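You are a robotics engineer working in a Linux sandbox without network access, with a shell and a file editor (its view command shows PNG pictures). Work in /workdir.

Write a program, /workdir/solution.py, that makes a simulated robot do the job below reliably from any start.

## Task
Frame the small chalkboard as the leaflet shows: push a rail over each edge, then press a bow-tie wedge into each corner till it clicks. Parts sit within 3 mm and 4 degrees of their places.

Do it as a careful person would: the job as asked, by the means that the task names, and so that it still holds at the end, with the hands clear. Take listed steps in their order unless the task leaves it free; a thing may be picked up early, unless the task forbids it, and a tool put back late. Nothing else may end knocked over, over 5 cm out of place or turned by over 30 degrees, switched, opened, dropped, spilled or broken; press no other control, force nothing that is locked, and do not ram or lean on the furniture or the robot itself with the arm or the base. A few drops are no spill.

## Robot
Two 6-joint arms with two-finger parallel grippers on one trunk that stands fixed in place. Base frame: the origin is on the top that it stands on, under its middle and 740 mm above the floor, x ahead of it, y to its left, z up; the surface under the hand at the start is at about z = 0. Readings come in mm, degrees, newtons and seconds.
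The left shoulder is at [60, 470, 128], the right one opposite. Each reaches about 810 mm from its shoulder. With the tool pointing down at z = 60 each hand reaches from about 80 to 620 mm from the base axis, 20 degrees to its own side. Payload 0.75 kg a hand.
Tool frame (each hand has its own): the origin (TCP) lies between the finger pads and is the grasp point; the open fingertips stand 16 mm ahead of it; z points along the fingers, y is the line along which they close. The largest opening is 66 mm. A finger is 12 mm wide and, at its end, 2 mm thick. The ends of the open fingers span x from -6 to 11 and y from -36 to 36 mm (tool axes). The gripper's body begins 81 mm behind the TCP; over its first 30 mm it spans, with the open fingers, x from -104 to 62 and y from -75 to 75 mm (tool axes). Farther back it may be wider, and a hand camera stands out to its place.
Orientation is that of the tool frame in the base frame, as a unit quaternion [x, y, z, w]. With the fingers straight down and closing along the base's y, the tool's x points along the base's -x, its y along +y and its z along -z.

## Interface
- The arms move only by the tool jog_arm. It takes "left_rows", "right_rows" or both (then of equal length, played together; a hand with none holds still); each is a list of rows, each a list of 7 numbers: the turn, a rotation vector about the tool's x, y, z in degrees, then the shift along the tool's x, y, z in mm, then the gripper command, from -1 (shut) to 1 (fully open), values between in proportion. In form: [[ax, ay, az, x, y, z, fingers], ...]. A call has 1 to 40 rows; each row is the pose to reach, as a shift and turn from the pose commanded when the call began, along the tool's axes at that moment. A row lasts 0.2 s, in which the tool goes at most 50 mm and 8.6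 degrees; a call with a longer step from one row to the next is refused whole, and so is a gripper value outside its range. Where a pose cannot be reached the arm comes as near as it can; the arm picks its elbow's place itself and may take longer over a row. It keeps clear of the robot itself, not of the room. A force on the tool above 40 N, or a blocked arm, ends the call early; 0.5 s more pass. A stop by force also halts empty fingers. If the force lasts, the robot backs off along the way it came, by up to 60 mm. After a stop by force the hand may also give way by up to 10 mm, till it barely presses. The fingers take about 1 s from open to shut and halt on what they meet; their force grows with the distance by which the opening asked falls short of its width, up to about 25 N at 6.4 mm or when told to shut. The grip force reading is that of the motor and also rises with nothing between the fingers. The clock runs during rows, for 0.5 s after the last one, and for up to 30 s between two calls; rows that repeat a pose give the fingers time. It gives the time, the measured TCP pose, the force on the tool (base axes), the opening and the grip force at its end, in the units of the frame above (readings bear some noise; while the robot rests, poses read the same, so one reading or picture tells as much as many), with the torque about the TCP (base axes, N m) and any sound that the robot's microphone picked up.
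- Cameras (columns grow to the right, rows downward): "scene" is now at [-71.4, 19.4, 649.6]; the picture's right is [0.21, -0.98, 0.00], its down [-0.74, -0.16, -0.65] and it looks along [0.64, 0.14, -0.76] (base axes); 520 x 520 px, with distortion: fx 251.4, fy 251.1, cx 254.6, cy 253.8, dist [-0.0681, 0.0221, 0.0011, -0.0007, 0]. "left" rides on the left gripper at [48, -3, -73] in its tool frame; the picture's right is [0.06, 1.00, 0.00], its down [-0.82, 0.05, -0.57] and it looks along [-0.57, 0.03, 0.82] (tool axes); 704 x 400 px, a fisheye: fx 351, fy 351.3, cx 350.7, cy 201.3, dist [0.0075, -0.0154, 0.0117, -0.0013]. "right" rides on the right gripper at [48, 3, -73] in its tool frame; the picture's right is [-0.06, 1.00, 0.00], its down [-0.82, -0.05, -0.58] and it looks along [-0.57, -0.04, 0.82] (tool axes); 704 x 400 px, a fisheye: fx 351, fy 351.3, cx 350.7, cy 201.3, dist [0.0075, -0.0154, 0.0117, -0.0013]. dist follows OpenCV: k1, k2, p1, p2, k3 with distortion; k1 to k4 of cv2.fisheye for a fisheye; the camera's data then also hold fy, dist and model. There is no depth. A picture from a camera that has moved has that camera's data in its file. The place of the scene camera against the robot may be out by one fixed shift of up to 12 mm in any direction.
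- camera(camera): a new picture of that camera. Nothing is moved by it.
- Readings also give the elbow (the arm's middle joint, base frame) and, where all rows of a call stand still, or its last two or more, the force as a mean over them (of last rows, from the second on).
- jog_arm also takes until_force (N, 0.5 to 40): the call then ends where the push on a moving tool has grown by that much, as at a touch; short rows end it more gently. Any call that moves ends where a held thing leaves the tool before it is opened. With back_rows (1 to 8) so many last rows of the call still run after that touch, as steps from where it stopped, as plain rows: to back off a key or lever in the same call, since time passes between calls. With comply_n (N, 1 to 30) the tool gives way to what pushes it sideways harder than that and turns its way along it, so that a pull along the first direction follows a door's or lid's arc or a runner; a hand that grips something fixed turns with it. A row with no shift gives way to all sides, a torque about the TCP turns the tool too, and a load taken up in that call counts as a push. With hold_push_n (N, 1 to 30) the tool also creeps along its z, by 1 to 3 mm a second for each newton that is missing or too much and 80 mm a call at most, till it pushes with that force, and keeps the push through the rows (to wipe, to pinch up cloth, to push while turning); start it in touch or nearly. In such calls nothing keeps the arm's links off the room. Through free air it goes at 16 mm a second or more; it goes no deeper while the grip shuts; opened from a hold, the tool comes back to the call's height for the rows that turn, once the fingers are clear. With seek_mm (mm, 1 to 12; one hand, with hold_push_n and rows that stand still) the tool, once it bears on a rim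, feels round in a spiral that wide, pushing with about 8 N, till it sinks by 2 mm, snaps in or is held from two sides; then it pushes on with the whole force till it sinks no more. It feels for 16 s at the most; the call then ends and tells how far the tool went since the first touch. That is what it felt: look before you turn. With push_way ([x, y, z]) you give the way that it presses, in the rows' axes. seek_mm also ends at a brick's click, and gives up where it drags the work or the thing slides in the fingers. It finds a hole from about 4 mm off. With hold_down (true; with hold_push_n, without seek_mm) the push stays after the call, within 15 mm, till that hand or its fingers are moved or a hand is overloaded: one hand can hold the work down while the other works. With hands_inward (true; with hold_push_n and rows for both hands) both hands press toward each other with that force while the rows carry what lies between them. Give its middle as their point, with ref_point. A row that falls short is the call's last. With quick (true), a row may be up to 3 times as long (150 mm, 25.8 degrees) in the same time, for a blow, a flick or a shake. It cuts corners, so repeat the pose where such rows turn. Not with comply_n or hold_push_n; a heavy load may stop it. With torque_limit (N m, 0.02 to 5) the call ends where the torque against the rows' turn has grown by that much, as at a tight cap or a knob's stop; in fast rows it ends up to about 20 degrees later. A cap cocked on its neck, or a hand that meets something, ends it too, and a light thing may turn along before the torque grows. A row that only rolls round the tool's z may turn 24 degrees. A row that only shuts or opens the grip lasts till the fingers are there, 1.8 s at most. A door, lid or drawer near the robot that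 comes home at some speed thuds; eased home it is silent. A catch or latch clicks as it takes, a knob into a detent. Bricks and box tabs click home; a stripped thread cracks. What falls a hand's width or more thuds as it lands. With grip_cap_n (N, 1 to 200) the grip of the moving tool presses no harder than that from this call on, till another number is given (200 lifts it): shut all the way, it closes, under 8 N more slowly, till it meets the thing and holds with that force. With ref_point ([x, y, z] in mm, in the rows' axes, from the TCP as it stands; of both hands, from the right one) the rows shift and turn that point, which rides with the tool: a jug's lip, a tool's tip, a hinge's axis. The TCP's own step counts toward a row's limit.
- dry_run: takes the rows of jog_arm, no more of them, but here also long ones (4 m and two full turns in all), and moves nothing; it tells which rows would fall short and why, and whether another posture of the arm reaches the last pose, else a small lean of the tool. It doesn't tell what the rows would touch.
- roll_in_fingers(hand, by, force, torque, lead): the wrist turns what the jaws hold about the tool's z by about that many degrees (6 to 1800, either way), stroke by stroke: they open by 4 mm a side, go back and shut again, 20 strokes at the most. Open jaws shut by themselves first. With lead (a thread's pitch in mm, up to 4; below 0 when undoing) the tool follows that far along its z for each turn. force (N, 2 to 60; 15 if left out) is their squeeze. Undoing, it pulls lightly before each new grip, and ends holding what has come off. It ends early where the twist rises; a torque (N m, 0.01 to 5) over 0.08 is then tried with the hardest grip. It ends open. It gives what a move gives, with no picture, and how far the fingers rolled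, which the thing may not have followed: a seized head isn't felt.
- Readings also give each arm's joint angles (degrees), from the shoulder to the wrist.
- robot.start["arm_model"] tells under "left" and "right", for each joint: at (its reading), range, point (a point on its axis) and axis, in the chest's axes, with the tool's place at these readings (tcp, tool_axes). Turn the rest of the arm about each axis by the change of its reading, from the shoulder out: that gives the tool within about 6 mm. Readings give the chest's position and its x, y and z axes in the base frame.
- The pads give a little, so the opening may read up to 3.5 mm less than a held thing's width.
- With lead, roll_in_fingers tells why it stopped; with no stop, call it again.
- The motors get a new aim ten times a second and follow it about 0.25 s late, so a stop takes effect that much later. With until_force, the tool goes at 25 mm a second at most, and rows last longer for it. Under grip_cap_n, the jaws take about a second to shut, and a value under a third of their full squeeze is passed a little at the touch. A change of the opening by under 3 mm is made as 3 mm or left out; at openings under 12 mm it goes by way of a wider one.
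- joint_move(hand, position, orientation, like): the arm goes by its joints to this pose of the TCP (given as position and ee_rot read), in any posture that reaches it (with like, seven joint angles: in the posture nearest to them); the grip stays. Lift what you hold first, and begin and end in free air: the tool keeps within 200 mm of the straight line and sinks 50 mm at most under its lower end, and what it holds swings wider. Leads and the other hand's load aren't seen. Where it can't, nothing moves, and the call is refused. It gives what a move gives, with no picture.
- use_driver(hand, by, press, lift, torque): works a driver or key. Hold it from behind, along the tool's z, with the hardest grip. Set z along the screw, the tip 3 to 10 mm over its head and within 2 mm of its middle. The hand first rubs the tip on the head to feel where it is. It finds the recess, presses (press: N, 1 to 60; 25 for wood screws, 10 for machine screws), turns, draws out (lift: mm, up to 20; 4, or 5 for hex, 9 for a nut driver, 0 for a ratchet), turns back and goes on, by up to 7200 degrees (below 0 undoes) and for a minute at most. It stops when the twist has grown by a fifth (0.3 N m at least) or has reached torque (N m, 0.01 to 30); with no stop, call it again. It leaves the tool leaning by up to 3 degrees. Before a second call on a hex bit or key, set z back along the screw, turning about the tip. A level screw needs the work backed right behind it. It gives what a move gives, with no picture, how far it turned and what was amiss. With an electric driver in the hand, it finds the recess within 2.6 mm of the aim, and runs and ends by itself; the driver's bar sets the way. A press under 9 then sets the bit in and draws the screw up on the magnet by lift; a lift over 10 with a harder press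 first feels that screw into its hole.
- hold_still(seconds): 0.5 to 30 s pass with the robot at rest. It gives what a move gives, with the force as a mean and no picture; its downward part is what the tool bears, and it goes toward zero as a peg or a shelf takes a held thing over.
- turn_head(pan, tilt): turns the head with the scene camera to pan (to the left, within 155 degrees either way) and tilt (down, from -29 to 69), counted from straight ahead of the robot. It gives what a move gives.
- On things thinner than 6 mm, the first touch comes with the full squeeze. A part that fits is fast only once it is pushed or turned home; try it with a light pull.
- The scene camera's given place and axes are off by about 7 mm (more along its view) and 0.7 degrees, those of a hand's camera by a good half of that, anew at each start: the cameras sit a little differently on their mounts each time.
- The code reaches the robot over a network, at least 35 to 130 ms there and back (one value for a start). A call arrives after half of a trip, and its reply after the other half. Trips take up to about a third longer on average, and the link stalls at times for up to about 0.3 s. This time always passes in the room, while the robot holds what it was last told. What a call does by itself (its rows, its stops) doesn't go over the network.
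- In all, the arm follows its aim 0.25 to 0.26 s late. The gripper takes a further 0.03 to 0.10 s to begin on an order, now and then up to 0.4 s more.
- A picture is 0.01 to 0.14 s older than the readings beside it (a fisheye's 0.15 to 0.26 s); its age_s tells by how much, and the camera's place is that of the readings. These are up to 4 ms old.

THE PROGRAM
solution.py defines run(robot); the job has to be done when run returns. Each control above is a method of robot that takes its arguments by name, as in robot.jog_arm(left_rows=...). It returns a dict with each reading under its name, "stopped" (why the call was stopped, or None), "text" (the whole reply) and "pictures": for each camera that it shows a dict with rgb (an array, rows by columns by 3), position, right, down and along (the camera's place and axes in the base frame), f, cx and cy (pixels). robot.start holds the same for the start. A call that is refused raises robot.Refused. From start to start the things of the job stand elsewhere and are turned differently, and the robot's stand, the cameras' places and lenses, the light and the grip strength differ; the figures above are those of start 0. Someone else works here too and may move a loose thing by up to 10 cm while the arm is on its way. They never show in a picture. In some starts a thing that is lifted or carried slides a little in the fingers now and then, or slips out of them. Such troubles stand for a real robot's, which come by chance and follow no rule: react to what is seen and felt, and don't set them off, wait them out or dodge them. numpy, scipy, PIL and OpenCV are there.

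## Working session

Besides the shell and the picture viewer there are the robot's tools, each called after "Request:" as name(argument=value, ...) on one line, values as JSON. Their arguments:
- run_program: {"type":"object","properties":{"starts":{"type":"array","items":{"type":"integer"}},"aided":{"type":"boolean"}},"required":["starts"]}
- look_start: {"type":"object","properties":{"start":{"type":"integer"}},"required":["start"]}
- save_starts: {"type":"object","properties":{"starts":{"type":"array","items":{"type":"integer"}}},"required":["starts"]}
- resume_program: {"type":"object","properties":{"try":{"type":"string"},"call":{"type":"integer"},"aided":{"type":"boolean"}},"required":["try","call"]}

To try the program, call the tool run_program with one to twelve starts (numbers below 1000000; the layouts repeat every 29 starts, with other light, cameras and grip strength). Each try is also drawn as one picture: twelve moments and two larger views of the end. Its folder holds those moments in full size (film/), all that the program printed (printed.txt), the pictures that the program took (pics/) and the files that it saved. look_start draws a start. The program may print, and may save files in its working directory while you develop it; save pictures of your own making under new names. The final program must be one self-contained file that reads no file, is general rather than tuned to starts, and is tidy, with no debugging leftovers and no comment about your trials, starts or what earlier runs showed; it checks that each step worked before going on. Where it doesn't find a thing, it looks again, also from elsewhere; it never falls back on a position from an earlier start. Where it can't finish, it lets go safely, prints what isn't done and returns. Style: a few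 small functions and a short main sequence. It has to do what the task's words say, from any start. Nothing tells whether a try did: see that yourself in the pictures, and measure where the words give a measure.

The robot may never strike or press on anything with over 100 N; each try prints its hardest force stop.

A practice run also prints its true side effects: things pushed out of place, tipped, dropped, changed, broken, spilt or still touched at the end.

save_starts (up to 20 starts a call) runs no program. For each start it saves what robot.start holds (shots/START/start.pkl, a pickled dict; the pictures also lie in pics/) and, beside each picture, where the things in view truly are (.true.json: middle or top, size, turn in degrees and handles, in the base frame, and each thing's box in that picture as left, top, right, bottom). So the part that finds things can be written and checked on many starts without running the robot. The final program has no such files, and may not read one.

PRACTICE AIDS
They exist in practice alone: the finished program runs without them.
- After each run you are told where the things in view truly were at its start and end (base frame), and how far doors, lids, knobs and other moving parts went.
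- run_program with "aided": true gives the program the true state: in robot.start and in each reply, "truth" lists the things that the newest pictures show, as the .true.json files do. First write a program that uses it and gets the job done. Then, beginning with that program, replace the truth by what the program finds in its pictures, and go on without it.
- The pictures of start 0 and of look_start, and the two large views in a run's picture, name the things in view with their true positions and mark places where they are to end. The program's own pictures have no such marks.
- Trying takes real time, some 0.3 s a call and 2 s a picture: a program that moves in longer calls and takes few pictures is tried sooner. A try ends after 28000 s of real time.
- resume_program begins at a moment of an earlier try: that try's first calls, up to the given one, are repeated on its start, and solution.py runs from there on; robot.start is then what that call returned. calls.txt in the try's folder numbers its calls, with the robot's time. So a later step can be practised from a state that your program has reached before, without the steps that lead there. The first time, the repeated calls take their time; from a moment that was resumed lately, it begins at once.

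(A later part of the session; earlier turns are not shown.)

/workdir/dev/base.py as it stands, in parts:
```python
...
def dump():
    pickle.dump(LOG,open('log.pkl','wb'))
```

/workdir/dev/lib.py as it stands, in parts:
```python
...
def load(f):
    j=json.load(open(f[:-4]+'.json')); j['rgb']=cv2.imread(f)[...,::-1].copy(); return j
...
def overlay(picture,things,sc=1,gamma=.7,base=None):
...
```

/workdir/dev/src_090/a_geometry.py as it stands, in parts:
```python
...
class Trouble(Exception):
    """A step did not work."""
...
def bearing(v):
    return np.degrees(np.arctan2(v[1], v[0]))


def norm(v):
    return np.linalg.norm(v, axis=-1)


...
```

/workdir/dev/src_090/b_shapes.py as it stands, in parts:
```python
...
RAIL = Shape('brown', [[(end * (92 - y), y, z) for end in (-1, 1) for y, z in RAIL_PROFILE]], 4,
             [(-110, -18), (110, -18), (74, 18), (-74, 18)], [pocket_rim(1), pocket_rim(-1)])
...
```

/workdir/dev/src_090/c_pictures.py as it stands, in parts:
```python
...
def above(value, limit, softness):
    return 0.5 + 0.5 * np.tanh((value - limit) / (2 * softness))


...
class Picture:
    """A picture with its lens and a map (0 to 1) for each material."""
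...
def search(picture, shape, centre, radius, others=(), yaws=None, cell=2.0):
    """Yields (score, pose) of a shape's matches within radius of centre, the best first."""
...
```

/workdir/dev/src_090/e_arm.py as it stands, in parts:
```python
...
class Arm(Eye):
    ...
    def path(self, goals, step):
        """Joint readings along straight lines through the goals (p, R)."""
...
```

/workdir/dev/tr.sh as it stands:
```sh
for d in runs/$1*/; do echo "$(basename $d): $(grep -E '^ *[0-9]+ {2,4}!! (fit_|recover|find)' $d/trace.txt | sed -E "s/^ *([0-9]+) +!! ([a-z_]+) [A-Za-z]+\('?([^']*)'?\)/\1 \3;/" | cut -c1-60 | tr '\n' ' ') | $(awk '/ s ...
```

Request:
run_program(starts=[199,200,201,202,203,204,205,206,207,208,209,210])

```text
start 199: the program ran to its end; ended at 1426 s after 792 calls; force stops 0; side effects: none; picture: runs/091_start199/film.png
truly, at the start (base frame, mm): grooved frame rail middle [369.0, 396.0, 11.0], turned -170.0 degrees; grooved frame rail middle [312.0, -82.0, 11.0], turned 168.0 degrees; grooved frame rail middle [421.0, -188.0, 11.0], turned -167.0 degrees; grooved frame rail middle [377.0, 299.0, 11.0], turned 172.0 degrees; bow-tie wedge middle [365.0, 487.0, 7.0], turned 109.0 degrees; bow-tie wedge middle [540.0, 483.0, 7.0], turned 111.0 degrees; bow-tie wedge middle [243.0, 23.0, 7.0], turned 166.0 degrees; bow-tie wedge middle [237.0, 82.0, 7.0], turned 102.0 degrees; small lettered chalkboard middle [360.0, 125.0, 8.0], turned -90.0 degrees; lantern roof middle [285.0, 672.0, 34.0], turned -88.0 degrees; pumpkin rib middle [300.0, -349.0, 67.0], turned 90.0 degrees; pumpkin rib middle [365.0, -349.0, 67.0], turned 90.0 degrees; grooved corner post middle [380.0, 800.0, 70.0], turned 90.0 degrees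; frame leaflet middle [614.0, 158.0, 133.0], turned -89.0 degrees; grooved corner post middle [310.0, 800.0, 70.0], turned 0.0 degrees; pumpkin rib middle [430.0, -349.0, 67.0], turned 90.0 degrees
truly, at the end (base frame, mm): grooved frame rail middle [363.0, 214.0, 11.0], turned -180.0 degrees; grooved frame rail middle [365.0, 30.0, 11.0], turned 0.0 degrees; grooved frame rail middle [272.0, 121.0, 11.0], turned -89.0 degrees; grooved frame rail middle [456.0, 122.0, 11.0], turned 90.0 degrees; bow-tie wedge middle [275.0, 31.0, 20.0], turned -89.0 degrees; bow-tie wedge middle [455.0, 32.0, 20.0], turned 0.0 degrees; bow-tie wedge middle [273.0, 212.0, 20.0], turned 0.0 degrees; bow-tie wedge middle [454.0, 212.0, 20.0], turned 91.0 degrees; pumpkin rib middle [300.0, -349.0, 67.0], turned 90.0 degrees; pumpkin rib middle [365.0, -349.0, 67.0], turned 90.0 degrees; pumpkin rib middle [430.0, -349.0, 67.0], turned 90.0 degrees; slotted oak stand middle [365.0, -535.0, 64.0], turned -90.0 degrees; lantern roof middle [285.0, 672.0, 34.0], turned -88.0 degrees; carrying ring middle [150.0, 730.0, 24.0], turned -60.0 degrees; grooved corner post middle [310.0, 800.0, 70.0], turned 0.0 degrees; grooved corner post middle [380.0, 800.0, 70.0], turned 90.0 degrees
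The chalkboard is framed.
cpu 53.391656353 calls 792 pics 120

start 200: the program ran to its end; ended at 1677 s after 921 calls; force stops 0; side effects: none; picture: runs/091_start200/film.png
truly, at the start (base frame, mm): grooved frame rail middle [333.0, 382.0, 11.0], turned 171.0 degrees; grooved frame rail middle [350.0, -71.0, 11.0], turned -2.0 degrees; grooved frame rail middle [307.0, -173.0, 11.0], turned 9.0 degrees; grooved frame rail middle [312.0, 264.0, 11.0], turned -177.0 degrees; bow-tie wedge middle [183.0, 436.0, 7.0], turned -75.0 degrees; bow-tie wedge middle [504.0, 498.0, 7.0], turned 134.0 degrees; bow-tie wedge middle [329.0, -10.0, 7.0], turned 177.0 degrees; bow-tie wedge middle [462.0, -1.0, 7.0], turned -164.0 degrees; pumpkin rib middle [365.0, -349.0, 67.0], turned 90.0 degrees; pumpkin rib middle [430.0, -349.0, 67.0], turned 90.0 degrees; slotted oak stand middle [365.0, -535.0, 64.0], turned -90.0 degrees; pumpkin rib middle [300.0, -349.0, 67.0], turned 90.0 degrees; pumpkin leaflet middle [619.0, -535.0, 133.0], turned -90.0 degrees; small lettered chalkboard middle [360.0, 125.0, 8.0], turned -90.0 degrees; lantern roof middle [285.0, 672.0, 34.0], turned -88.0 degrees; frame leaflet middle [609.0, 88.0, 133.0], turned -88.0 degrees
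truly, at the end (base frame, mm): grooved frame rail middle [360.0, 215.0, 11.0], turned -180.0 degrees; grooved frame rail middle [453.0, 124.0, 11.0], turned 91.0 degrees; grooved frame rail middle [361.0, 31.0, 11.0], turned 0.0 degrees; grooved frame rail middle [268.0, 123.0, 11.0], turned -90.0 degrees; bow-tie wedge middle [271.0, 33.0, 20.0], turned 90.0 degrees; bow-tie wedge middle [451.0, 34.0, 20.0], turned 0.0 degrees; bow-tie wedge middle [270.0, 213.0, 20.0], turned 1.0 degrees; bow-tie wedge middle [450.0, 214.0, 20.0], turned -89.0 degrees; pumpkin rib middle [300.0, -349.0, 67.0], turned 90.0 degrees; pumpkin rib middle [365.0, -349.0, 67.0], turned 90.0 degrees; pumpkin rib middle [430.0, -349.0, 67.0], turned 90.0 degrees; slotted oak stand middle [365.0, -535.0, 64.0], turned -90.0 degrees; lantern roof middle [285.0, 672.0, 34.0], turned -88.0 degrees; carrying ring middle [150.0, 730.0, 24.0], turned -60.0 degrees; grooved corner post middle [310.0, 800.0, 70.0], turned 0.0 degrees; grooved corner post middle [380.0, 800.0, 70.0], turned 90.0 degrees
The chalkboard is framed.
cpu 54.910632586 calls 921 pics 127

start 201: the program ran to its end; ended at 1865 s after 986 calls; force stops 0; side effects: none; picture: runs/091_start201/film.png
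truly, at the start (base frame, mm): grooved frame rail middle [313.0, 454.0, 11.0], turned 170.0 degrees; grooved frame rail middle [225.0, -17.0, 11.0], turned 10.0 degrees; grooved frame rail middle [425.0, -160.0, 11.0], turned 4.0 degrees; grooved frame rail middle [370.0, 354.0, 11.0], turned -173.0 degrees; bow-tie wedge middle [395.0, 529.0, 7.0], turned -3.0 degrees; bow-tie wedge middle [349.0, 272.0, 7.0], turned -153.0 degrees; bow-tie wedge middle [568.0, -222.0, 7.0], turned 13.0 degrees; bow-tie wedge middle [405.0, -45.0, 7.0], turned 141.0 degrees; small lettered chalkboard middle [360.0, 125.0, 8.0], turned -90.0 degrees; frame leaflet middle [616.0, 110.0, 133.0], turned -91.0 degrees; pumpkin rib middle [365.0, -349.0, 67.0], turned 90.0 degrees; pumpkin rib middle [300.0, -349.0, 67.0], turned 90.0 degrees; pumpkin rib middle [430.0, -349.0, 67.0], turned 90.0 degrees; lantern roof middle [285.0, 672.0, 34.0], turned -88.0 degrees; mug middle [635.0, 685.0, 48.0], turned 60.0 degrees
truly, at the end (base frame, mm): grooved frame rail middle [359.0, 218.0, 11.0], turned -179.0 degrees; grooved frame rail middle [269.0, 124.0, 11.0], turned -89.0 degrees; grooved frame rail middle [363.0, 33.0, 11.0], turned 1.0 degrees; grooved frame rail middle [453.0, 127.0, 11.0], turned 91.0 degrees; bow-tie wedge middle [273.0, 34.0, 20.0], turned -89.0 degrees; bow-tie wedge middle [453.0, 37.0, 20.0], turned 1.0 degrees; bow-tie wedge middle [269.0, 214.0, 20.0], turned -179.0 degrees; bow-tie wedge middle [450.0, 217.0, 20.0], turned -89.0 degrees; pumpkin rib middle [300.0, -349.0, 67.0], turned 90.0 degrees; pumpkin rib middle [365.0, -349.0, 67.0], turned 90.0 degrees; pumpkin rib middle [430.0, -349.0, 67.0], turned 90.0 degrees; slotted oak stand middle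 [365.0, -535.0, 64.0], turned -90.0 degrees; lantern roof middle [285.0, 672.0, 34.0], turned -88.0 degrees; carrying ring middle [150.0, 730.0, 24.0], turned -60.0 degrees; grooved corner post middle [310.0, 800.0, 70.0], turned 0.0 degrees; grooved corner post middle [380.0, 800.0, 70.0], turned 90.0 degrees
The chalkboard is framed.
cpu 64.208200917 calls 986 pics 138

start 202: the program ran to its end; ended at 1544 s after 835 calls; force stops 0; side effects: none; picture: runs/091_start202/film.png
truly, at the start (base frame, mm): grooved frame rail middle [324.0, 372.0, 11.0], turned 180.0 degrees; grooved frame rail middle [353.0, -67.0, 11.0], turned 3.0 degrees; grooved frame rail middle [290.0, -166.0, 11.0], turned -2.0 degrees; grooved frame rail middle [370.0, 310.0, 11.0], turned -179.0 degrees; bow-tie wedge middle [244.0, 170.0, 7.0], turned 179.0 degrees; bow-tie wedge middle [186.0, 456.0, 7.0], turned -105.0 degrees; bow-tie wedge middle [392.0, -5.0, 7.0], turned 53.0 degrees; bow-tie wedge middle [436.0, -209.0, 7.0], turned -169.0 degrees; small lettered chalkboard middle [360.0, 125.0, 8.0], turned -90.0 degrees; frame leaflet middle [600.0, 180.0, 133.0], turned -89.0 degrees; pumpkin rib middle [300.0, -349.0, 67.0], turned 90.0 degrees; pumpkin rib middle [365.0, -349.0, 67.0], turned 90.0 degrees; pumpkin rib middle [430.0, -349.0, 67.0], turned 90.0 degrees; lantern roof middle [285.0, 672.0, 34.0], turned -88.0 degrees
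truly, at the end (base frame, mm): grooved frame rail middle [359.0, 219.0, 11.0], turned -180.0 degrees; grooved frame rail middle [361.0, 34.0, 11.0], turned 0.0 degrees; grooved frame rail middle [268.0, 126.0, 11.0], turned -90.0 degrees; grooved frame rail middle [452.0, 126.0, 11.0], turned 90.0 degrees; bow-tie wedge middle [449.0, 216.0, 20.0], turned -90.0 degrees; bow-tie wedge middle [270.0, 36.0, 20.0], turned 90.0 degrees; bow-tie wedge middle [451.0, 36.0, 20.0], turned 179.0 degrees; bow-tie wedge middle [269.0, 216.0, 20.0], turned 0.0 degrees; pumpkin rib middle [300.0, -349.0, 67.0], turned 90.0 degrees; pumpkin rib middle [365.0, -349.0, 67.0], turned 90.0 degrees; pumpkin rib middle [430.0, -349.0, 67.0], turned 90.0 degrees; slotted oak stand middle [365.0, -535.0, 64.0], turned -90.0 degrees; lantern roof middle [285.0, 672.0, 34.0], turned -88.0 degrees; carrying ring middle [150.0, 730.0, 24.0], turned -60.0 degrees; grooved corner post middle [310.0, 800.0, 70.0], turned 0.0 degrees; grooved corner post middle [380.0, 800.0, 70.0], turned 90.0 degrees
The chalkboard is framed.
cpu 59.149452212 calls 835 pics 117

start 203: the program ran to its end; ended at 1684 s after 971 calls; force stops 0; side effects: none; picture: runs/091_start203/film.png
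truly, at the start (base frame, mm): grooved frame rail middle [298.0, 423.0, 11.0], turned 96.0 degrees; grooved frame rail middle [296.0, -28.0, 11.0], turned 172.0 degrees; grooved frame rail middle [292.0, -134.0, 11.0], turned 3.0 degrees; grooved frame rail middle [245.0, 272.0, 11.0], turned -3.0 degrees; bow-tie wedge middle [491.0, 461.0, 7.0], turned 8.0 degrees; bow-tie wedge middle [444.0, 324.0, 7.0], turned 124.0 degrees; bow-tie wedge middle [229.0, -227.0, 7.0], turned -60.0 degrees; bow-tie wedge middle [399.0, -242.0, 7.0], turned -50.0 degrees; small lettered chalkboard middle [360.0, 125.0, 8.0], turned -90.0 degrees; frame leaflet middle [605.0, 202.0, 133.0], turned -93.0 degrees; pumpkin rib middle [300.0, -349.0, 67.0], turned 90.0 degrees; pumpkin rib middle [365.0, -349.0, 67.0], turned 90.0 degrees; lantern roof middle [285.0, 672.0, 34.0], turned -88.0 degrees; pumpkin rib middle [430.0, -349.0, 67.0], turned 90.0 degrees; mug middle [635.0, 685.0, 48.0], turned 60.0 degrees; grooved corner post middle [380.0, 800.0, 70.0], turned 90.0 degrees
truly, at the end (base frame, mm): grooved frame rail middle [361.0, 219.0, 11.0], turned 179.0 degrees; grooved frame rail middle [269.0, 128.0, 11.0], turned -90.0 degrees; grooved frame rail middle [361.0, 34.0, 11.0], turned 0.0 degrees; grooved frame rail middle [453.0, 126.0, 11.0], turned 90.0 degrees; bow-tie wedge middle [451.0, 36.0, 20.0], turned 0.0 degrees; bow-tie wedge middle [270.0, 38.0, 20.0], turned -90.0 degrees; bow-tie wedge middle [451.0, 216.0, 20.0], turned -90.0 degrees; bow-tie wedge middle [271.0, 218.0, 20.0], turned 180.0 degrees; pumpkin rib middle [300.0, -349.0, 67.0], turned 90.0 degrees; pumpkin rib middle [365.0, -349.0, 67.0], turned 90.0 degrees; pumpkin rib middle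 [430.0, -349.0, 67.0], turned 90.0 degrees; slotted oak stand middle [365.0, -535.0, 64.0], turned -90.0 degrees; lantern roof middle [285.0, 672.0, 34.0], turned -88.0 degrees; carrying ring middle [150.0, 730.0, 24.0], turned -60.0 degrees; grooved corner post middle [310.0, 800.0, 70.0], turned 0.0 degrees; grooved corner post middle [380.0, 800.0, 70.0], turned 90.0 degrees
The chalkboard is framed.
cpu 50.881313222 calls 971 pics 117

start 204: the program ran to its end; ended at 1293 s after 725 calls; force stops 0; side effects: none; picture: runs/091_start204/film.png
truly, at the start (base frame, mm): grooved frame rail middle [368.0, 389.0, 11.0], turned 2.0 degrees; grooved frame rail middle [349.0, -31.0, 11.0], turned 23.0 degrees; grooved frame rail middle [522.0, -236.0, 11.0], turned -177.0 degrees; grooved frame rail middle [314.0, 313.0, 11.0], turned -170.0 degrees; bow-tie wedge middle [388.0, 475.0, 7.0], turned 108.0 degrees; bow-tie wedge middle [588.0, 485.0, 7.0], turned 20.0 degrees; bow-tie wedge middle [183.0, -221.0, 7.0], turned 93.0 degrees; bow-tie wedge middle [370.0, -202.0, 7.0], turned -111.0 degrees; small lettered chalkboard middle [360.0, 125.0, 8.0], turned -90.0 degrees; pumpkin rib middle [365.0, -349.0, 67.0], turned 90.0 degrees; pumpkin rib middle [300.0, -349.0, 67.0], turned 90.0 degrees; pumpkin rib middle [430.0, -349.0, 67.0], turned 90.0 degrees; frame leaflet middle [609.0, 154.0, 133.0], turned -91.0 degrees
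truly, at the end (base frame, mm): grooved frame rail middle [365.0, 216.0, 11.0], turned 179.0 degrees; grooved frame rail middle [360.0, 32.0, 11.0], turned -1.0 degrees; grooved frame rail middle [270.0, 126.0, 11.0], turned -91.0 degrees; grooved frame rail middle [454.0, 122.0, 11.0], turned 89.0 degrees; bow-tie wedge middle [270.0, 36.0, 20.0], turned -92.0 degrees; bow-tie wedge middle [450.0, 32.0, 20.0], turned 179.0 degrees; bow-tie wedge middle [275.0, 216.0, 20.0], turned 179.0 degrees; bow-tie wedge middle [455.0, 212.0, 20.0], turned -91.0 degrees; pumpkin rib middle [300.0, -349.0, 67.0], turned 90.0 degrees; pumpkin rib middle [365.0, -349.0, 67.0], turned 90.0 degrees; pumpkin rib middle [430.0, -349.0, 67.0], turned 90.0 degrees; slotted oak stand middle [365.0, -535.0, 64.0], turned -90.0 degrees; lantern roof middle [285.0, 672.0, 34.0], turned -88.0 degrees; carrying ring middle [150.0, 730.0, 24.0], turned -60.0 degrees; grooved corner post middle [310.0, 800.0, 70.0], turned 0.0 degrees; grooved corner post middle [380.0, 800.0, 70.0], turned 90.0 degrees
The chalkboard is framed.
cpu 44.835059751 calls 725 pics 101

start 205: the program ran to its end; ended at 1232 s after 713 calls; force stops 0; side effects: none; picture: runs/091_start205/film.png
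truly, at the start (base frame, mm): grooved frame rail middle [286.0, 368.0, 11.0], turned 180.0 degrees; grooved frame rail middle [194.0, -61.0, 11.0], turned -3.0 degrees; grooved frame rail middle [208.0, -151.0, 11.0], turned 1.0 degrees; grooved frame rail middle [260.0, 310.0, 11.0], turned 180.0 degrees; bow-tie wedge middle [358.0, 429.0, 7.0], turned -5.0 degrees; bow-tie wedge middle [222.0, 251.0, 7.0], turned -136.0 degrees; bow-tie wedge middle [270.0, -272.0, 7.0], turned -18.0 degrees; bow-tie wedge middle [381.0, -248.0, 7.0], turned 147.0 degrees; pumpkin leaflet middle [519.0, -535.0, 133.0], turned -90.0 degrees; pumpkin rib middle [330.0, -349.0, 67.0], turned 90.0 degrees; pumpkin rib middle [265.0, -349.0, 67.0], turned 90.0 degrees; slotted oak stand middle [265.0, -535.0, 64.0], turned -90.0 degrees; pumpkin rib middle [200.0, -349.0, 67.0], turned 90.0 degrees; frame leaflet middle [498.0, 75.0, 133.0], turned -95.0 degrees; small lettered chalkboard middle [260.0, 125.0, 8.0], turned -90.0 degrees; mug middle [535.0, 685.0, 48.0], turned 60.0 degrees
truly, at the end (base frame, mm): grooved frame rail middle [262.0, 220.0, 11.0], turned -180.0 degrees; grooved frame rail middle [262.0, 36.0, 11.0], turned 0.0 degrees; grooved frame rail middle [170.0, 128.0, 11.0], turned -90.0 degrees; grooved frame rail middle [354.0, 128.0, 11.0], turned 90.0 degrees; bow-tie wedge middle [172.0, 38.0, 20.0], turned -90.0 degrees; bow-tie wedge middle [352.0, 38.0, 20.0], turned 0.0 degrees; bow-tie wedge middle [172.0, 218.0, 20.0], turned -180.0 degrees; bow-tie wedge middle [351.0, 218.0, 20.0], turned -90.0 degrees; pumpkin rib middle [265.0, -349.0, 67.0], turned 90.0 degrees; pumpkin rib middle [200.0, -349.0, 67.0], turned 90.0 degrees; pumpkin rib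 middle [330.0, -349.0, 67.0], turned 90.0 degrees; slotted oak stand middle [265.0, -535.0, 64.0], turned -90.0 degrees; lantern roof middle [185.0, 672.0, 34.0], turned -88.0 degrees; pumpkin leaflet middle [519.0, -535.0, 133.0], turned -90.0 degrees; grooved corner post middle [280.0, 800.0, 70.0], turned 90.0 degrees; mug middle [535.0, 685.0, 48.0], turned 60.0 degrees
The chalkboard is framed.
cpu 48.6021415 calls 713 pics 99

start 206: the program ran to its end; ended at 1171 s after 693 calls; force stops 0; side effects: none; picture: runs/091_start206/film.png
truly, at the start (base frame, mm): grooved frame rail middle [323.0, 427.0, 11.0], turned 176.0 degrees; grooved frame rail middle [277.0, -23.0, 11.0], turned -13.0 degrees; grooved frame rail middle [409.0, -160.0, 11.0], turned 161.0 degrees; grooved frame rail middle [210.0, 320.0, 11.0], turned -175.0 degrees; bow-tie wedge middle [202.0, 545.0, 7.0], turned -5.0 degrees; bow-tie wedge middle [325.0, 490.0, 7.0], turned 12.0 degrees; bow-tie wedge middle [190.0, 126.0, 7.0], turned 161.0 degrees; bow-tie wedge middle [415.0, 60.0, 7.0], turned 48.0 degrees; slotted oak stand middle [315.0, -485.0, 64.0], turned -90.0 degrees; pumpkin leaflet middle [569.0, -485.0, 133.0], turned -90.0 degrees; pumpkin rib middle [380.0, -299.0, 67.0], turned 90.0 degrees; pumpkin rib middle [315.0, -299.0, 67.0], turned 90.0 degrees; pumpkin rib middle [250.0, -299.0, 67.0], turned 90.0 degrees; small lettered chalkboard middle [310.0, 175.0, 8.0], turned -90.0 degrees; frame leaflet middle [559.0, 192.0, 133.0], turned -89.0 degrees
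truly, at the end (base frame, mm): grooved frame rail middle [308.0, 269.0, 11.0], turned 180.0 degrees; grooved frame rail middle [400.0, 177.0, 11.0], turned 90.0 degrees; grooved frame rail middle [307.0, 85.0, 11.0], turned 0.0 degrees; grooved frame rail middle [216.0, 178.0, 11.0], turned -90.0 degrees; bow-tie wedge middle [397.0, 87.0, 20.0], turned 180.0 degrees; bow-tie wedge middle [217.0, 88.0, 20.0], turned -90.0 degrees; bow-tie wedge middle [398.0, 267.0, 20.0], turned 90.0 degrees; bow-tie wedge middle [218.0, 268.0, 20.0], turned 180.0 degrees; pumpkin rib middle [250.0, -299.0, 67.0], turned 90.0 degrees; pumpkin rib middle [315.0, -299.0, 67.0], turned 90.0 degrees; pumpkin rib middle [380.0, -299.0, 67.0], turned 90.0 degrees; slotted oak stand middle [315.0, -485.0, 64.0], turned -90.0 degrees; lantern roof middle [235.0, 722.0, 34.0], turned -88.0 degrees; pumpkin leaflet middle [569.0, -485.0, 133.0], turned -90.0 degrees; small lettered chalkboard middle [308.0, 177.0, 8.0], turned -90.0 degrees; grooved corner post middle [260.0, 850.0, 70.0], turned 0.0 degrees
The chalkboard is framed.
cpu 49.665256386 calls 693 pics 100

start 207: the program ran to its end; ended at 1842 s after 983 calls; force stops 0; side effects: none; picture: runs/091_start207/film.png
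truly, at the start (base frame, mm): grooved frame rail middle [431.0, 413.0, 11.0], turned 163.0 degrees; grooved frame rail middle [362.0, -35.0, 11.0], turned -9.0 degrees; grooved frame rail middle [372.0, -114.0, 11.0], turned -5.0 degrees; grooved frame rail middle [346.0, 277.0, 11.0], turned -164.0 degrees; bow-tie wedge middle [278.0, 420.0, 7.0], turned 173.0 degrees; bow-tie wedge middle [336.0, 510.0, 7.0], turned 1.0 degrees; bow-tie wedge middle [399.0, -222.0, 7.0], turned 59.0 degrees; bow-tie wedge middle [174.0, -145.0, 7.0], turned 5.0 degrees; small lettered chalkboard middle [360.0, 125.0, 8.0], turned -90.0 degrees; frame leaflet middle [600.0, 26.0, 133.0], turned -89.0 degrees; pumpkin rib middle [300.0, -349.0, 67.0], turned 90.0 degrees; pumpkin rib middle [365.0, -349.0, 67.0], turned 90.0 degrees; pumpkin rib middle [430.0, -349.0, 67.0], turned 90.0 degrees; lantern roof middle [285.0, 672.0, 34.0], turned -88.0 degrees
truly, at the end (base frame, mm): grooved frame rail middle [360.0, 217.0, 11.0], turned -179.0 degrees; grooved frame rail middle [365.0, 33.0, 11.0], turned 1.0 degrees; grooved frame rail middle [455.0, 127.0, 11.0], turned 91.0 degrees; grooved frame rail middle [271.0, 123.0, 11.0], turned -89.0 degrees; bow-tie wedge middle [275.0, 33.0, 20.0], turned 91.0 degrees; bow-tie wedge middle [455.0, 38.0, 20.0], turned -179.0 degrees; bow-tie wedge middle [271.0, 213.0, 20.0], turned -179.0 degrees; bow-tie wedge middle [451.0, 217.0, 20.0], turned 91.0 degrees; pumpkin rib middle [300.0, -349.0, 67.0], turned 90.0 degrees; pumpkin rib middle [365.0, -349.0, 67.0], turned 90.0 degrees; pumpkin rib middle [430.0, -349.0, 67.0], turned 90.0 degrees; slotted oak stand middle [365.0, -535.0, 64.0], turned -90.0 degrees; lantern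 roof middle [285.0, 672.0, 34.0], turned -88.0 degrees; carrying ring middle [150.0, 730.0, 24.0], turned -60.0 degrees; grooved corner post middle [310.0, 800.0, 70.0], turned 0.0 degrees; grooved corner post middle [380.0, 800.0, 70.0], turned 90.0 degrees
The chalkboard is framed.
cpu 55.154021857 calls 983 pics 127

start 208: the program ran to its end; ended at 1345 s after 755 calls; force stops 0; side effects: none; picture: runs/091_start208/film.png
truly, at the start (base frame, mm): grooved frame rail middle [284.0, 459.0, 11.0], turned -162.0 degrees; grooved frame rail middle [221.0, 10.0, 11.0], turned 160.0 degrees; grooved frame rail middle [325.0, -97.0, 11.0], turned -1.0 degrees; grooved frame rail middle [341.0, 347.0, 11.0], turned -9.0 degrees; bow-tie wedge middle [368.0, 586.0, 7.0], turned -20.0 degrees; bow-tie wedge middle [511.0, 538.0, 7.0], turned 156.0 degrees; bow-tie wedge middle [256.0, -181.0, 7.0], turned 47.0 degrees; bow-tie wedge middle [532.0, -133.0, 7.0], turned -122.0 degrees; slotted oak stand middle [365.0, -485.0, 64.0], turned -90.0 degrees; pumpkin rib middle [365.0, -299.0, 67.0], turned 90.0 degrees; pumpkin rib middle [430.0, -299.0, 67.0], turned 90.0 degrees; pumpkin rib middle [300.0, -299.0, 67.0], turned 90.0 degrees; pumpkin leaflet middle [619.0, -485.0, 133.0], turned -90.0 degrees; frame leaflet middle [599.0, 245.0, 133.0], turned -94.0 degrees; small lettered chalkboard middle [360.0, 175.0, 8.0], turned -90.0 degrees; lantern roof middle [285.0, 722.0, 34.0], turned -88.0 degrees
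truly, at the end (base frame, mm): grooved frame rail middle [359.0, 267.0, 11.0], turned -180.0 degrees; grooved frame rail middle [360.0, 83.0, 11.0], turned 0.0 degrees; grooved frame rail middle [268.0, 175.0, 11.0], turned -90.0 degrees; grooved frame rail middle [452.0, 176.0, 11.0], turned 90.0 degrees; bow-tie wedge middle [270.0, 85.0, 20.0], turned -90.0 degrees; bow-tie wedge middle [450.0, 86.0, 20.0], turned 180.0 degrees; bow-tie wedge middle [269.0, 265.0, 20.0], turned -180.0 degrees; bow-tie wedge middle [449.0, 266.0, 20.0], turned -89.0 degrees; pumpkin rib middle [300.0, -299.0, 67.0], turned 90.0 degrees; pumpkin rib middle [365.0, -299.0, 67.0], turned 90.0 degrees; pumpkin rib middle [430.0, -299.0, 67.0], turned 90.0 degrees; slotted oak stand middle [365.0, -485.0, 64.0], turned -90.0 degrees; lantern roof middle [285.0, 722.0, 34.0], turned -88.0 degrees; carrying ring middle [150.0, 780.0, 24.0], turned -60.0 degrees; pumpkin leaflet middle [619.0, -485.0, 133.0], turned -90.0 degrees; small lettered chalkboard middle [360.0, 175.0, 8.0], turned -90.0 degrees
The chalkboard is framed.
cpu 47.876182949 calls 755 pics 101

start 209: the program ran to its end; ended at 1853 s after 1030 calls; force stops 0; side effects: none; picture: runs/091_start209/film.png
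truly, at the start (base frame, mm): grooved frame rail middle [363.0, 394.0, 11.0], turned -15.0 degrees; grooved frame rail middle [259.0, -80.0, 11.0], turned 168.0 degrees; grooved frame rail middle [207.0, -194.0, 11.0], turned 14.0 degrees; grooved frame rail middle [206.0, 300.0, 11.0], turned 0.0 degrees; bow-tie wedge middle [405.0, 510.0, 7.0], turned 38.0 degrees; bow-tie wedge middle [349.0, 265.0, 7.0], turned 173.0 degrees; bow-tie wedge middle [486.0, -160.0, 7.0], turned 76.0 degrees; bow-tie wedge middle [352.0, -3.0, 7.0], turned 0.0 degrees; small lettered chalkboard middle [260.0, 125.0, 8.0], turned -90.0 degrees; frame leaflet middle [504.0, 115.0, 133.0], turned -89.0 degrees; pumpkin rib middle [265.0, -349.0, 67.0], turned 90.0 degrees; pumpkin rib middle [330.0, -349.0, 67.0], turned 90.0 degrees; pumpkin rib middle [200.0, -349.0, 67.0], turned 90.0 degrees
truly, at the end (base frame, mm): grooved frame rail middle [259.0, 218.0, 11.0], turned -179.0 degrees; grooved frame rail middle [260.0, 34.0, 11.0], turned 0.0 degrees; grooved frame rail middle [168.0, 125.0, 11.0], turned -90.0 degrees; grooved frame rail middle [352.0, 127.0, 11.0], turned 90.0 degrees; bow-tie wedge middle [170.0, 35.0, 20.0], turned -90.0 degrees; bow-tie wedge middle [350.0, 36.0, 20.0], turned -180.0 degrees; bow-tie wedge middle [169.0, 215.0, 20.0], turned -179.0 degrees; bow-tie wedge middle [349.0, 217.0, 20.0], turned -90.0 degrees; pumpkin rib middle [265.0, -349.0, 67.0], turned 90.0 degrees; pumpkin rib middle [200.0, -349.0, 67.0], turned 90.0 degrees; pumpkin rib middle [330.0, -349.0, 67.0], turned 90.0 degrees; slotted oak stand middle [265.0, -535.0, 64.0], turned -90.0 degrees; lantern roof middle [185.0, 672.0, 34.0], turned -88.0 degrees; pumpkin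 leaflet middle [519.0, -535.0, 133.0], turned -90.0 degrees; grooved corner post middle [210.0, 800.0, 70.0], turned 0.0 degrees; grooved corner post middle [280.0, 800.0, 70.0], turned 90.0 degrees
The chalkboard is framed.
cpu 66.507327536 calls 1030 pics 127

start 210: the program ran to its end; ended at 1387 s after 750 calls; force stops 1, the hardest at 62 N; side effects: none; picture: runs/091_start210/film.png
truly, at the start (base frame, mm): grooved frame rail middle [371.0, 390.0, 11.0], turned -172.0 degrees; grooved frame rail middle [488.0, 62.0, 11.0], turned -89.0 degrees; grooved frame rail middle [388.0, -133.0, 11.0], turned 5.0 degrees; grooved frame rail middle [150.0, 181.0, 11.0], turned 163.0 degrees; bow-tie wedge middle [251.0, 501.0, 7.0], turned 103.0 degrees; bow-tie wedge middle [528.0, 386.0, 7.0], turned -70.0 degrees; bow-tie wedge middle [256.0, -196.0, 7.0], turned 103.0 degrees; bow-tie wedge middle [300.0, -38.0, 7.0], turned -145.0 degrees; small lettered chalkboard middle [360.0, 125.0, 8.0], turned -90.0 degrees; pumpkin rib middle [300.0, -349.0, 67.0], turned 90.0 degrees; pumpkin rib middle [365.0, -349.0, 67.0], turned 90.0 degrees; frame leaflet middle [619.0, 125.0, 133.0], turned -90.0 degrees; lantern roof middle [285.0, 672.0, 34.0], turned -88.0 degrees; pumpkin rib middle [430.0, -349.0, 67.0], turned 90.0 degrees; mug middle [635.0, 685.0, 48.0], turned 60.0 degrees; grooved corner post middle [380.0, 800.0, 70.0], turned 90.0 degrees
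truly, at the end (base frame, mm): grooved frame rail middle [359.0, 217.0, 11.0], turned -180.0 degrees; grooved frame rail middle [361.0, 32.0, 11.0], turned 0.0 degrees; grooved frame rail middle [452.0, 125.0, 11.0], turned 90.0 degrees; grooved frame rail middle [268.0, 124.0, 11.0], turned -90.0 degrees; bow-tie wedge middle [270.0, 34.0, 20.0], turned -90.0 degrees; bow-tie wedge middle [451.0, 35.0, 20.0], turned 0.0 degrees; bow-tie wedge middle [269.0, 215.0, 20.0], turned -179.0 degrees; bow-tie wedge middle [450.0, 215.0, 20.0], turned -90.0 degrees; pumpkin rib middle [299.0, -342.0, 68.0], turned 90.0 degrees; pumpkin rib middle [365.0, -349.0, 67.0], turned 90.0 degrees; pumpkin rib middle [430.0, -349.0, 67.0], turned 90.0 degrees; slotted oak stand middle [365.0, -535.0, 64.0], turned -90.0 degrees; lantern roof middle [285.0, 672.0, 34.0], turned -88.0 degrees; carrying ring middle [150.0, 730.0, 24.0], turned -60.0 degrees; grooved corner post middle [310.0, 800.0, 70.0], turned 0.0 degrees; grooved corner post middle [380.0, 800.0, 70.0], turned 90.0 degrees
The chalkboard is framed.
cpu 148.384138933 calls 750 pics 110
```

```bash
cd /workdir; bash dev/tr.sh 091 | cut -c1-250
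```

```text
091_start199: 32 a part is not where it was;  |  [2.5] 2.0* [1.4] 1.7* [-0.7] 4.6* [-0.1] 3.9*
091_start200: 584 the rails do not meet in a corner;  |  [1.2] -1.1 -1.0 2.9* [0.4] -1.4 [0.1] 2.8* [-0.9] 4.3* [-0.3] 4.0*
091_start201: 92 a part is not where it was; 413 the rails do not meet in a corner; 577 the rails do not meet in a corner;  |  [-2.0] 4.7* [1.4] -0.8 [1.2] -0.9 -1.1 [1.3] 2.3* [1.0] 2.6* [1.2] 2.4*
091_start202: 122 a part slipped out of the fingers; 552 a part slipped out of the fingers;  |  [1.3] 5.2* [0.1] 4.5* [-0.3] 3.1* [-0.2] -3.6 [-0.4] 2.9*
091_start203: 835 a wedge does not go into its socket;  |  [-0.3] 5.3* [0.7] 4.7* [0.9] 4.2* [0.2] -1.0 -1.4 -1.5 -0.4 -0.9 0.0 -0.2 [0.4] 4.2*
091_start204:  |  [0.0] 3.8* [0.6] 4.8* [0.9] -1.1 -1.0 1.9* [0.1] 3.4*
091_start205: 196 a part is not where it was;  |  [1.0] 3.7* [0.6] 2.9* [-0.3] 4.6* [-0.2] 4.2*
091_start206: 132 a part is not where it was;  |  [0.3] 3.8* [0.9] 3.3* [0.7] 5.1* [0.7] 3.9*
091_start207: 574 the rails do not meet in a corner;  |  [1.6] 2.9* [0.9] -1.3 -1.5 -1.4 -1.3 [0.5] -1.3 2.5* [-1.1] 3.9* [-0.3] 4.2*
091_start208: 262 the rails do not meet in a corner; 370 a part is not where it was;  |  [0.5] 3.4* [0.3] 4.7* [1.5] 2.1* [1.6] -0.8 4.4*
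091_start209: 120 a part slipped out of the fingers; 193 a part is not where it was; 726 a part slipped out of the fingers;  |  [-1.2] 4.5* [1.7] 1.1* [2.2] 3.3* [-0.3] -1.7 -1.7 -1.7 -0.9 -1.8 -0.8 3.0*
091_start210: 120 a part is not where it was; 146 the right arm did not get where it was to go;  |  [-0.3] 3.8* [0.2] 4.6* [0.8] 2.3* [-0.1] 3.1*
```

```bash
cd /workdir && for r in 075 076 082 083 084 085 088 091; do echo $r $(ls -d runs/${r}_* | wc -l) starts: $(cat runs/${r}_*/trace.txt | grep -c "!! insert Trouble('the rails do not"); done; for s in 200 201 207 208; do echo == $s; grep -B4 "!! insert Trouble('the rails do not" runs/091_start$s/trace.txt | cut -c1-165 | grep -v "^--"; done
```

```text
075 12 starts: 0
076 12 starts: 2
082 6 starts: 1
083 12 starts: 5
084 12 starts: 3
085 12 starts: 1
088 12 starts: 0
091 12 starts: 5
== 200
582      . move True z 95.0 miss [-0.18  0.57 -1.67] [0.06 0.09 0.01] F [ 5.  -6.1  1.3]
582      carry left [446.51  32.11 225.14] 22
584        load [0.88 0.85 1.  ] [-0.07 -0.14 -0.1  -0.03 -1.64  0.03] w 26.7
584         gaps [-0.48  0.38  0.95] [-0.65 -2.39 -0.17] [-0.06 -0.69  0.33] [-1.67 -0.59 -1.11] share 1.00
584      !! insert Trouble('the rails do not meet in a corner')
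== 201
411      . move True z 93.5 miss [ 0.18  1.47 -4.17] [0.12 0.33 0.19] F [ 3.4 -3.9 -0.3]
411      carry left [452.24  39.95 225.48] 22
413        load [0.93 0.88 1.11] [-0.07 -0.03 -0.21  0.02 -2.12 -0.06] w 27.0
413         gaps [ 1.86 -0.55  0.23] [-0.37  2.05 -0.24] [ 0.25 -0.44  0.7 ] [-1.51 -0.59 -0.7 ] share 1.00
413      !! insert Trouble('the rails do not meet in a corner')
575      . move True z 94.7 miss [ 0.18  0.85 -5.63] [0.26 0.39 0.31] F [ 3.3 -4.2  0.4]
575      carry left [451.23  40.19 226.24] 22
577        load [0.94 0.91 1.  ] [-0.09 -0.02 -0.36  0.03 -2.45 -0.07] w 27.0
577         gaps [ 0.44  0.74 -0.59] [ 0.2   2.61 -0.17] [0.5  1.16 1.3 ] [-1.04 -1.52 -0.54] share 1.00
577      !! insert Trouble('the rails do not meet in a corner')
== 207
572      . move True z 91.9 miss [ 0.59  0.36 -1.2 ] [ 0.17 -0.02 -0.14] F [ 1.8 -2.5  0. ]
572      carry left [458.04  34.68 225.36] 22
574        load [0.98 0.97 1.  ] [-0.02  0.06  0.01 -0.01 -0.43  0.05] w 26.8
574         gaps [-3.18 -0.27 -0.08] [-0.49 -2.14 -0.3 ] [-0.96  0.01  0.79] [-1.   -1.86 -0.41] share 1.00
574      !! insert Trouble('the rails do not meet in a corner')
== 208
260    insert left 270 [268.08  85.58 -44.38]
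260      carry left [268.08  85.58 -44.38] 22
262        load [0.87 0.91 0.25] [-0.78 -0.01  1.68  0.02  0.1  -0.08] w 27.0
262         gaps [-2.2  -0.46  0.27] [-0.01 -1.53  0.76] [-0.14 -1.91 -0.52] [-1.38  2.28 -0.51] share 0.30
262      !! insert Trouble('the rails do not meet in a corner')
```

```bash
cd /workdir && awk '$1>=120 && $1<=165' runs/091_start210/trace.txt | cut -c1-190 | grep -v "let_go\|easiest" | head -40
```

```text
120          measure False [0.18 0.3  0.07]  R[ 378. -328.  183.] jit 0.02 0.01
120          measure False [0.15 0.27 0.03]  R[ 378.25 -332.81  183.  ] jit 0.01 0.00
120          measure False [0.17 0.24 0.07]  R[ 355.5 -334.   183. ] jit 0.01 0.00
120          measure False [0.15 0.25 0.04]  R[ 365.49 -333.48  183.  ] jit 0.01 0.00
120          measure False [0.17 0.22 0.08]  R[ 345.51 -334.52  183.  ] jit 0.00 0.00
120          !! look Trouble('a part is not where it was')
120        !! fetch Trouble('a part is not where it was')
120      !! lay_rail Trouble('a part is not where it was')
120    !! fit_rail Trouble('a part is not where it was')
122  fit_rail  0
122    lay_rail  0
122      survey 
124        board 0.67 [12.  0.] 0.1
142       -> B[366.05 127.19  -0.07] R[273.68 127.43 -90.08] R[381. 401. 189.] R[ 390. -127.    6.] W[309. -31.  84.] W[255. 509. 156.] W[534. 395. 156.] W[ 264. -187.  144.] R[ 363. -331.  
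142      fetch  R[ 363. -331.  180.] ([365.91  21.19  -0.07]) 0 (left right)
142         -> None 0.0s
142        detours  R[ 363. -331.  180.] ([365.91  21.19  -0.07]) 0
142         -> <11> 0.0s
145         -> (right [10.91  0.   21.  ]y0l-30s0 [198 -44 135]) 0.0s
146          # stopped in row 36 (right hand): the force on the tool passed its limit at 62 N (the readings are from after the stop); the commanded pose is now the measured one []
146        . move False z 66.3 miss [ 0.07 42.95 44.38] [ 2.49 -4.28  4.06] F [0.3 0.  2. ]
146        !! fetch Trouble('the right arm did not get where it was to go')
146      !! lay_rail Trouble('the right arm did not get where it was to go')
146    !! fit_rail Trouble('the right arm did not get where it was to go')
147  fit_rail  0
147    lay_rail  0
147      survey 
149        board 0.66 [12.  0.] 0.1
```

```bash
cd /workdir && grep -n "> B\[" runs/091_start210/trace.txt | head -6 | sed 's/W\[[^]]*\]//g' | cut -c1-200; cd dev; cat > t133.py <<'E'
from lib import *
fs=sorted(glob.glob('../runs/091_start210/pics/*scene.png'),key=lambda f:int(os.path.basename(f).split('_')[0]))
ims=[]
for f in fs[1:14]:
    P=Picture(load(f))
    print(os.path.basename(f),'%.0f'%bearing(P.R[:,2]),[(round(float(s),2),p.round().astype(int).tolist()) for s,p in itertools.islice(search(P,RAIL,np.array([330,170]),520,cell=3),5)])
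    if f==fs[2]: ims.append(np.hstack([overlay(P,[],2.5)[300:900,300:1300],overlay(P,[],2.5,base='brown')[300:900,300:1300]]))
cv2.imwrite('m1.png',cv2.resize(np.vstack(ims),None,fx=.7,fy=.7,interpolation=cv2.INTER_AREA))
E
python t133.py
```

```text
14: 36       -> B[367.14 133.28   0.32] R[162. 188. 165.] R[381. 401. 189.] R[ 396. -121.    6.]     R[495.  62. 270.] 17.1s
57: 97       -> B[369.97 132.63   0.83] R[277.49 131.48 -89.42] R[381. 401. 189.] R[ 396. -121.    6.]     R[ 378. -328.  183.] 27.8s
87:142       -> B[366.05 127.19  -0.07] R[273.68 127.43 -90.08] R[381. 401. 189.] R[ 390. -127.    6.]     R[ 363. -331.  180.] 28.0s
106:174       -> B[366.05 127.19  -0.07] R[273.68 127.43 -90.08] R[381. 401. 189.] R[ 390. -127.    6.]     R[489.  56. 270.] 34.5s
165:230       -> B[364.82 127.74  -0.16] R[272.04 127.73 -90.01] R[364.98  36.28  -0.05] R[381. 401. 189.] R[ 390. -127.    6.]     3.9s
232:297       -> B[361.74 126.93  -0.1 ] R[270.69 127.12 -90.  ] R[363.46  35.81   0.01] R[453.9  126.76  90.03] R[381. 401. 189.]     3.8s
005_scene.png 14 [(0.81, [156, 194, 165]), (0.79, [378, 407, 189]), (0.75, [390, -118, 6]), (0.47, [489, 68, 270]), (0.43, [369, -319, 180])]
034_scene.png 14 [(0.82, [156, 194, 165]), (0.79, [378, 407, 189]), (0.75, [390, -118, 6]), (0.47, [489, 68, 270]), (0.42, [366, -319, 180])]
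037_scene.png 39 [(0.81, [156, 194, 165]), (0.8, [390, -115, 6]), (0.79, [375, 407, 189]), (0.49, [486, 68, 270]), (0.44, [366, -316, 180])]
039_scene.png -11 [(0.82, [159, 191, 165]), (0.8, [378, 404, 189]), (0.73, [393, -118, 6]), (0.47, [489, 83, 270]), (0.41, [369, -319, 183])]
041_scene.png 14 [(0.81, [159, 191, 165]), (0.78, [378, 404, 189]), (0.76, [393, -118, 6]), (0.47, [489, 86, 270]), (0.43, [372, -319, 180])]
097_scene.png 14 [(0.79, [378, 407, 189]), (0.74, [390, -118, 6]), (0.64, [273, 134, 270]), (0.48, [489, 68, 270]), (0.42, [369, -319, 180])]
099_scene.png 39 [(0.8, [390, -115, 6]), (0.79, [375, 407, 189]), (0.63, [270, 137, 270]), (0.49, [486, 74, 270]), (0.44, [366, -316, 180])]
101_scene.png -11 [(0.81, [378, 404, 189]), (0.73, [393, -118, 6]), (0.64, [276, 134, 270]), (0.47, [489, 86, 270]), (0.4, [366, -322, 183])]
103_scene.png 14 [(0.79, [378, 404, 189]), (0.76, [393, -118, 6]), (0.68, [276, 134, 270]), (0.48, [489, 86, 270]), (0.43, [372, -319, 183])]
149_scene.png 14 [(0.8, [378, 407, 189]), (0.76, [390, -118, 6]), (0.64, [273, 134, 270]), (0.47, [489, 65, 270]), (0.42, [369, -319, 180])]
151_scene.png 39 [(0.79, [390, -115, 6]), (0.79, [375, 407, 189]), (0.63, [270, 137, 270]), (0.49, [486, 71, 270]), (0.44, [363, -316, 180])]
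153_scene.png -11 [(0.81, [378, 404, 189]), (0.73, [393, -118, 6]), (0.63, [273, 131, 270]), (0.48, [489, 83, 270]), (0.41, [369, -322, 183])]
155_scene.png 14 [(0.78, [378, 404, 189]), (0.76, [393, -118, 6]), (0.67, [276, 134, 270]), (0.47, [489, 86, 270]), (0.42, [372, -319, 180])]
```

View /workdir/dev/m1.png

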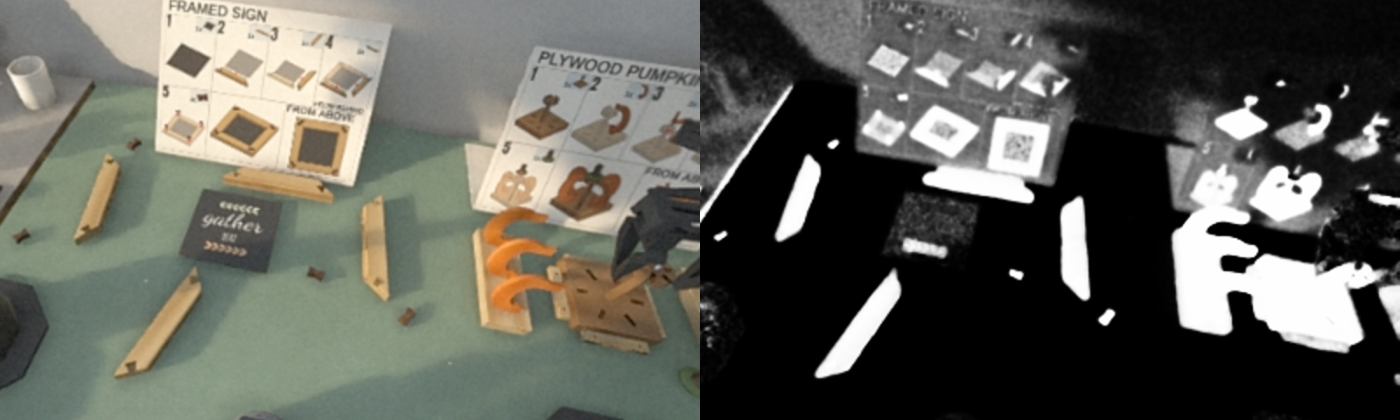

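```bash
cd /workdir/dev && cat > t134.py <<'E'
from lib import *
import lib
from multiprocessing import Pool
cv2.setNumThreads(1)
def truth(n):
    T={}
    for s in (n%29,)+tuple(k for k in range(1000,1039) if k%29==n%29):
        for f in glob.glob(f'/workdir/shots/{s}/**/*.true.json',recursive=True):
            j=json.load(open(f)); j=j if isinstance(j,list) else j.get('things',j)
            for t in j:
                if 'rail' in t['name'] or 'rib' in t['name'] or 'chalkboard' in t['name']: T[t['name'],tuple(np.round(np.array(t['centre'][:2])/20))]=t['centre'][:2]
    return {k:np.array([v for (nm,_),v in T.items() if k in nm]) for k in('rail','rib','chalkboard')}
def maps(P):
    r,g,b=np.log(P.rgb).transpose(2,0,1); green=(r+b-2*g<-.14)&(r<g)&(b<g+.1)&(g>3.8)
    return [v-np.median(v[green]) for v in(r-g,b-g,g)]
def variants(P):
    red,blue,light=maps(P); B=P.maps['brown']; o=above(red,.7,.04)*above(light,-.6,.1); w=above(red-blue,.36,.04)
    return [B,B*w,B*above(red-blue,.28,.04),B-3*o,B*w-3*o],o
def one(d):
    n=int(d.split('start')[1]); T=truth(n)
    fs=sorted(glob.glob(d+'/pics/*scene.png'),key=lambda f:int(os.path.basename(f).split('_')[0]))
    if len(fs)<3: return None
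    P=Picture(load(fs[1])); V,o=variants(P); res=[]
    for v in V[:3]:
        P.maps['brown']=v; ms=list(itertools.islice(search(P,RAIL,np.array([330,170]),520,cell=4),7))
        real=[max([s for s,p in ms if norm(p[:2]-t)<40] or [0]) for t in T['rail']]
        ph=[(s,p) for s,p in ms if norm(T['rail']-p[:2]).min()>=60]
        rack=[(s,p) for s,p in ph if abs(p[1]-(T['chalkboard'][0,1]-474))<60 and abs(p[0]-T['chalkboard'][0,0])<80]
        res.append([min(real),max([s for s,p in rack] or [0]),max([s for s,p in ph if not any(p is q for _,q in rack)] or [0])])
    return d[14:17]+'/'+str(n),np.array(res)
ds={d.split('start')[1]:d for d in sorted(glob.glob('/workdir/runs/0[789]*_start*')) if d[14:17]>='075'}
if __name__=='__main__':
    with Pool(2) as p: R=[r for r in p.map(one,list(ds.values()),2) if r]
    pickle.dump(R,open('t134.pkl','wb')); A=np.array([r[1] for r in R]); print(len(R))
    for j in range(A.shape[1]): print(j,'real low',np.sort(A[:,j,0])[:9],'med %.2f'%np.median(A[:,j,0]),'rack top',np.sort(A[:,j,1])[-4:],'other top',np.sort(A[:,j,2])[-4:])
    for i in np.argsort(A[:,0,0])[:6]: print(R[i][0],A[i].tolist().__repr__()[:0],A[i,:,0])
E
time OMP_NUM_THREADS=1 python t134.py
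```

```text
multiprocessing.pool.RemoteTraceback: 
"""
Traceback (most recent call last):
  File "/workdir/dev/t134.py", line 28, in one
    rack=[(s,p) for s,p in ph if abs(p[1]-(T['chalkboard'][0,1]-474))<60 and abs(p[0]-T['chalkboard'][0,0])<80]
                                           ~~~~~~~~~~~~~~~^^^^^
IndexError: too many indices for array: array is 1-dimensional, but 2 were indexed
"""

The above exception was the direct cause of the following exception:

Traceback (most recent call last):
  File "/workdir/dev/t134.py", line 33, in <module>
    with Pool(2) as p: R=[r for r in p.map(one,list(ds.values()),2) if r]
                                     ~~~~~^^^^^^^^^^^^^^^^^^^^^^^^^
IndexError: too many indices for array: array is 1-dimensional, but 2 were indexed

real	5m7.861s
user	9m8.534s
sys	0m3.260s
```

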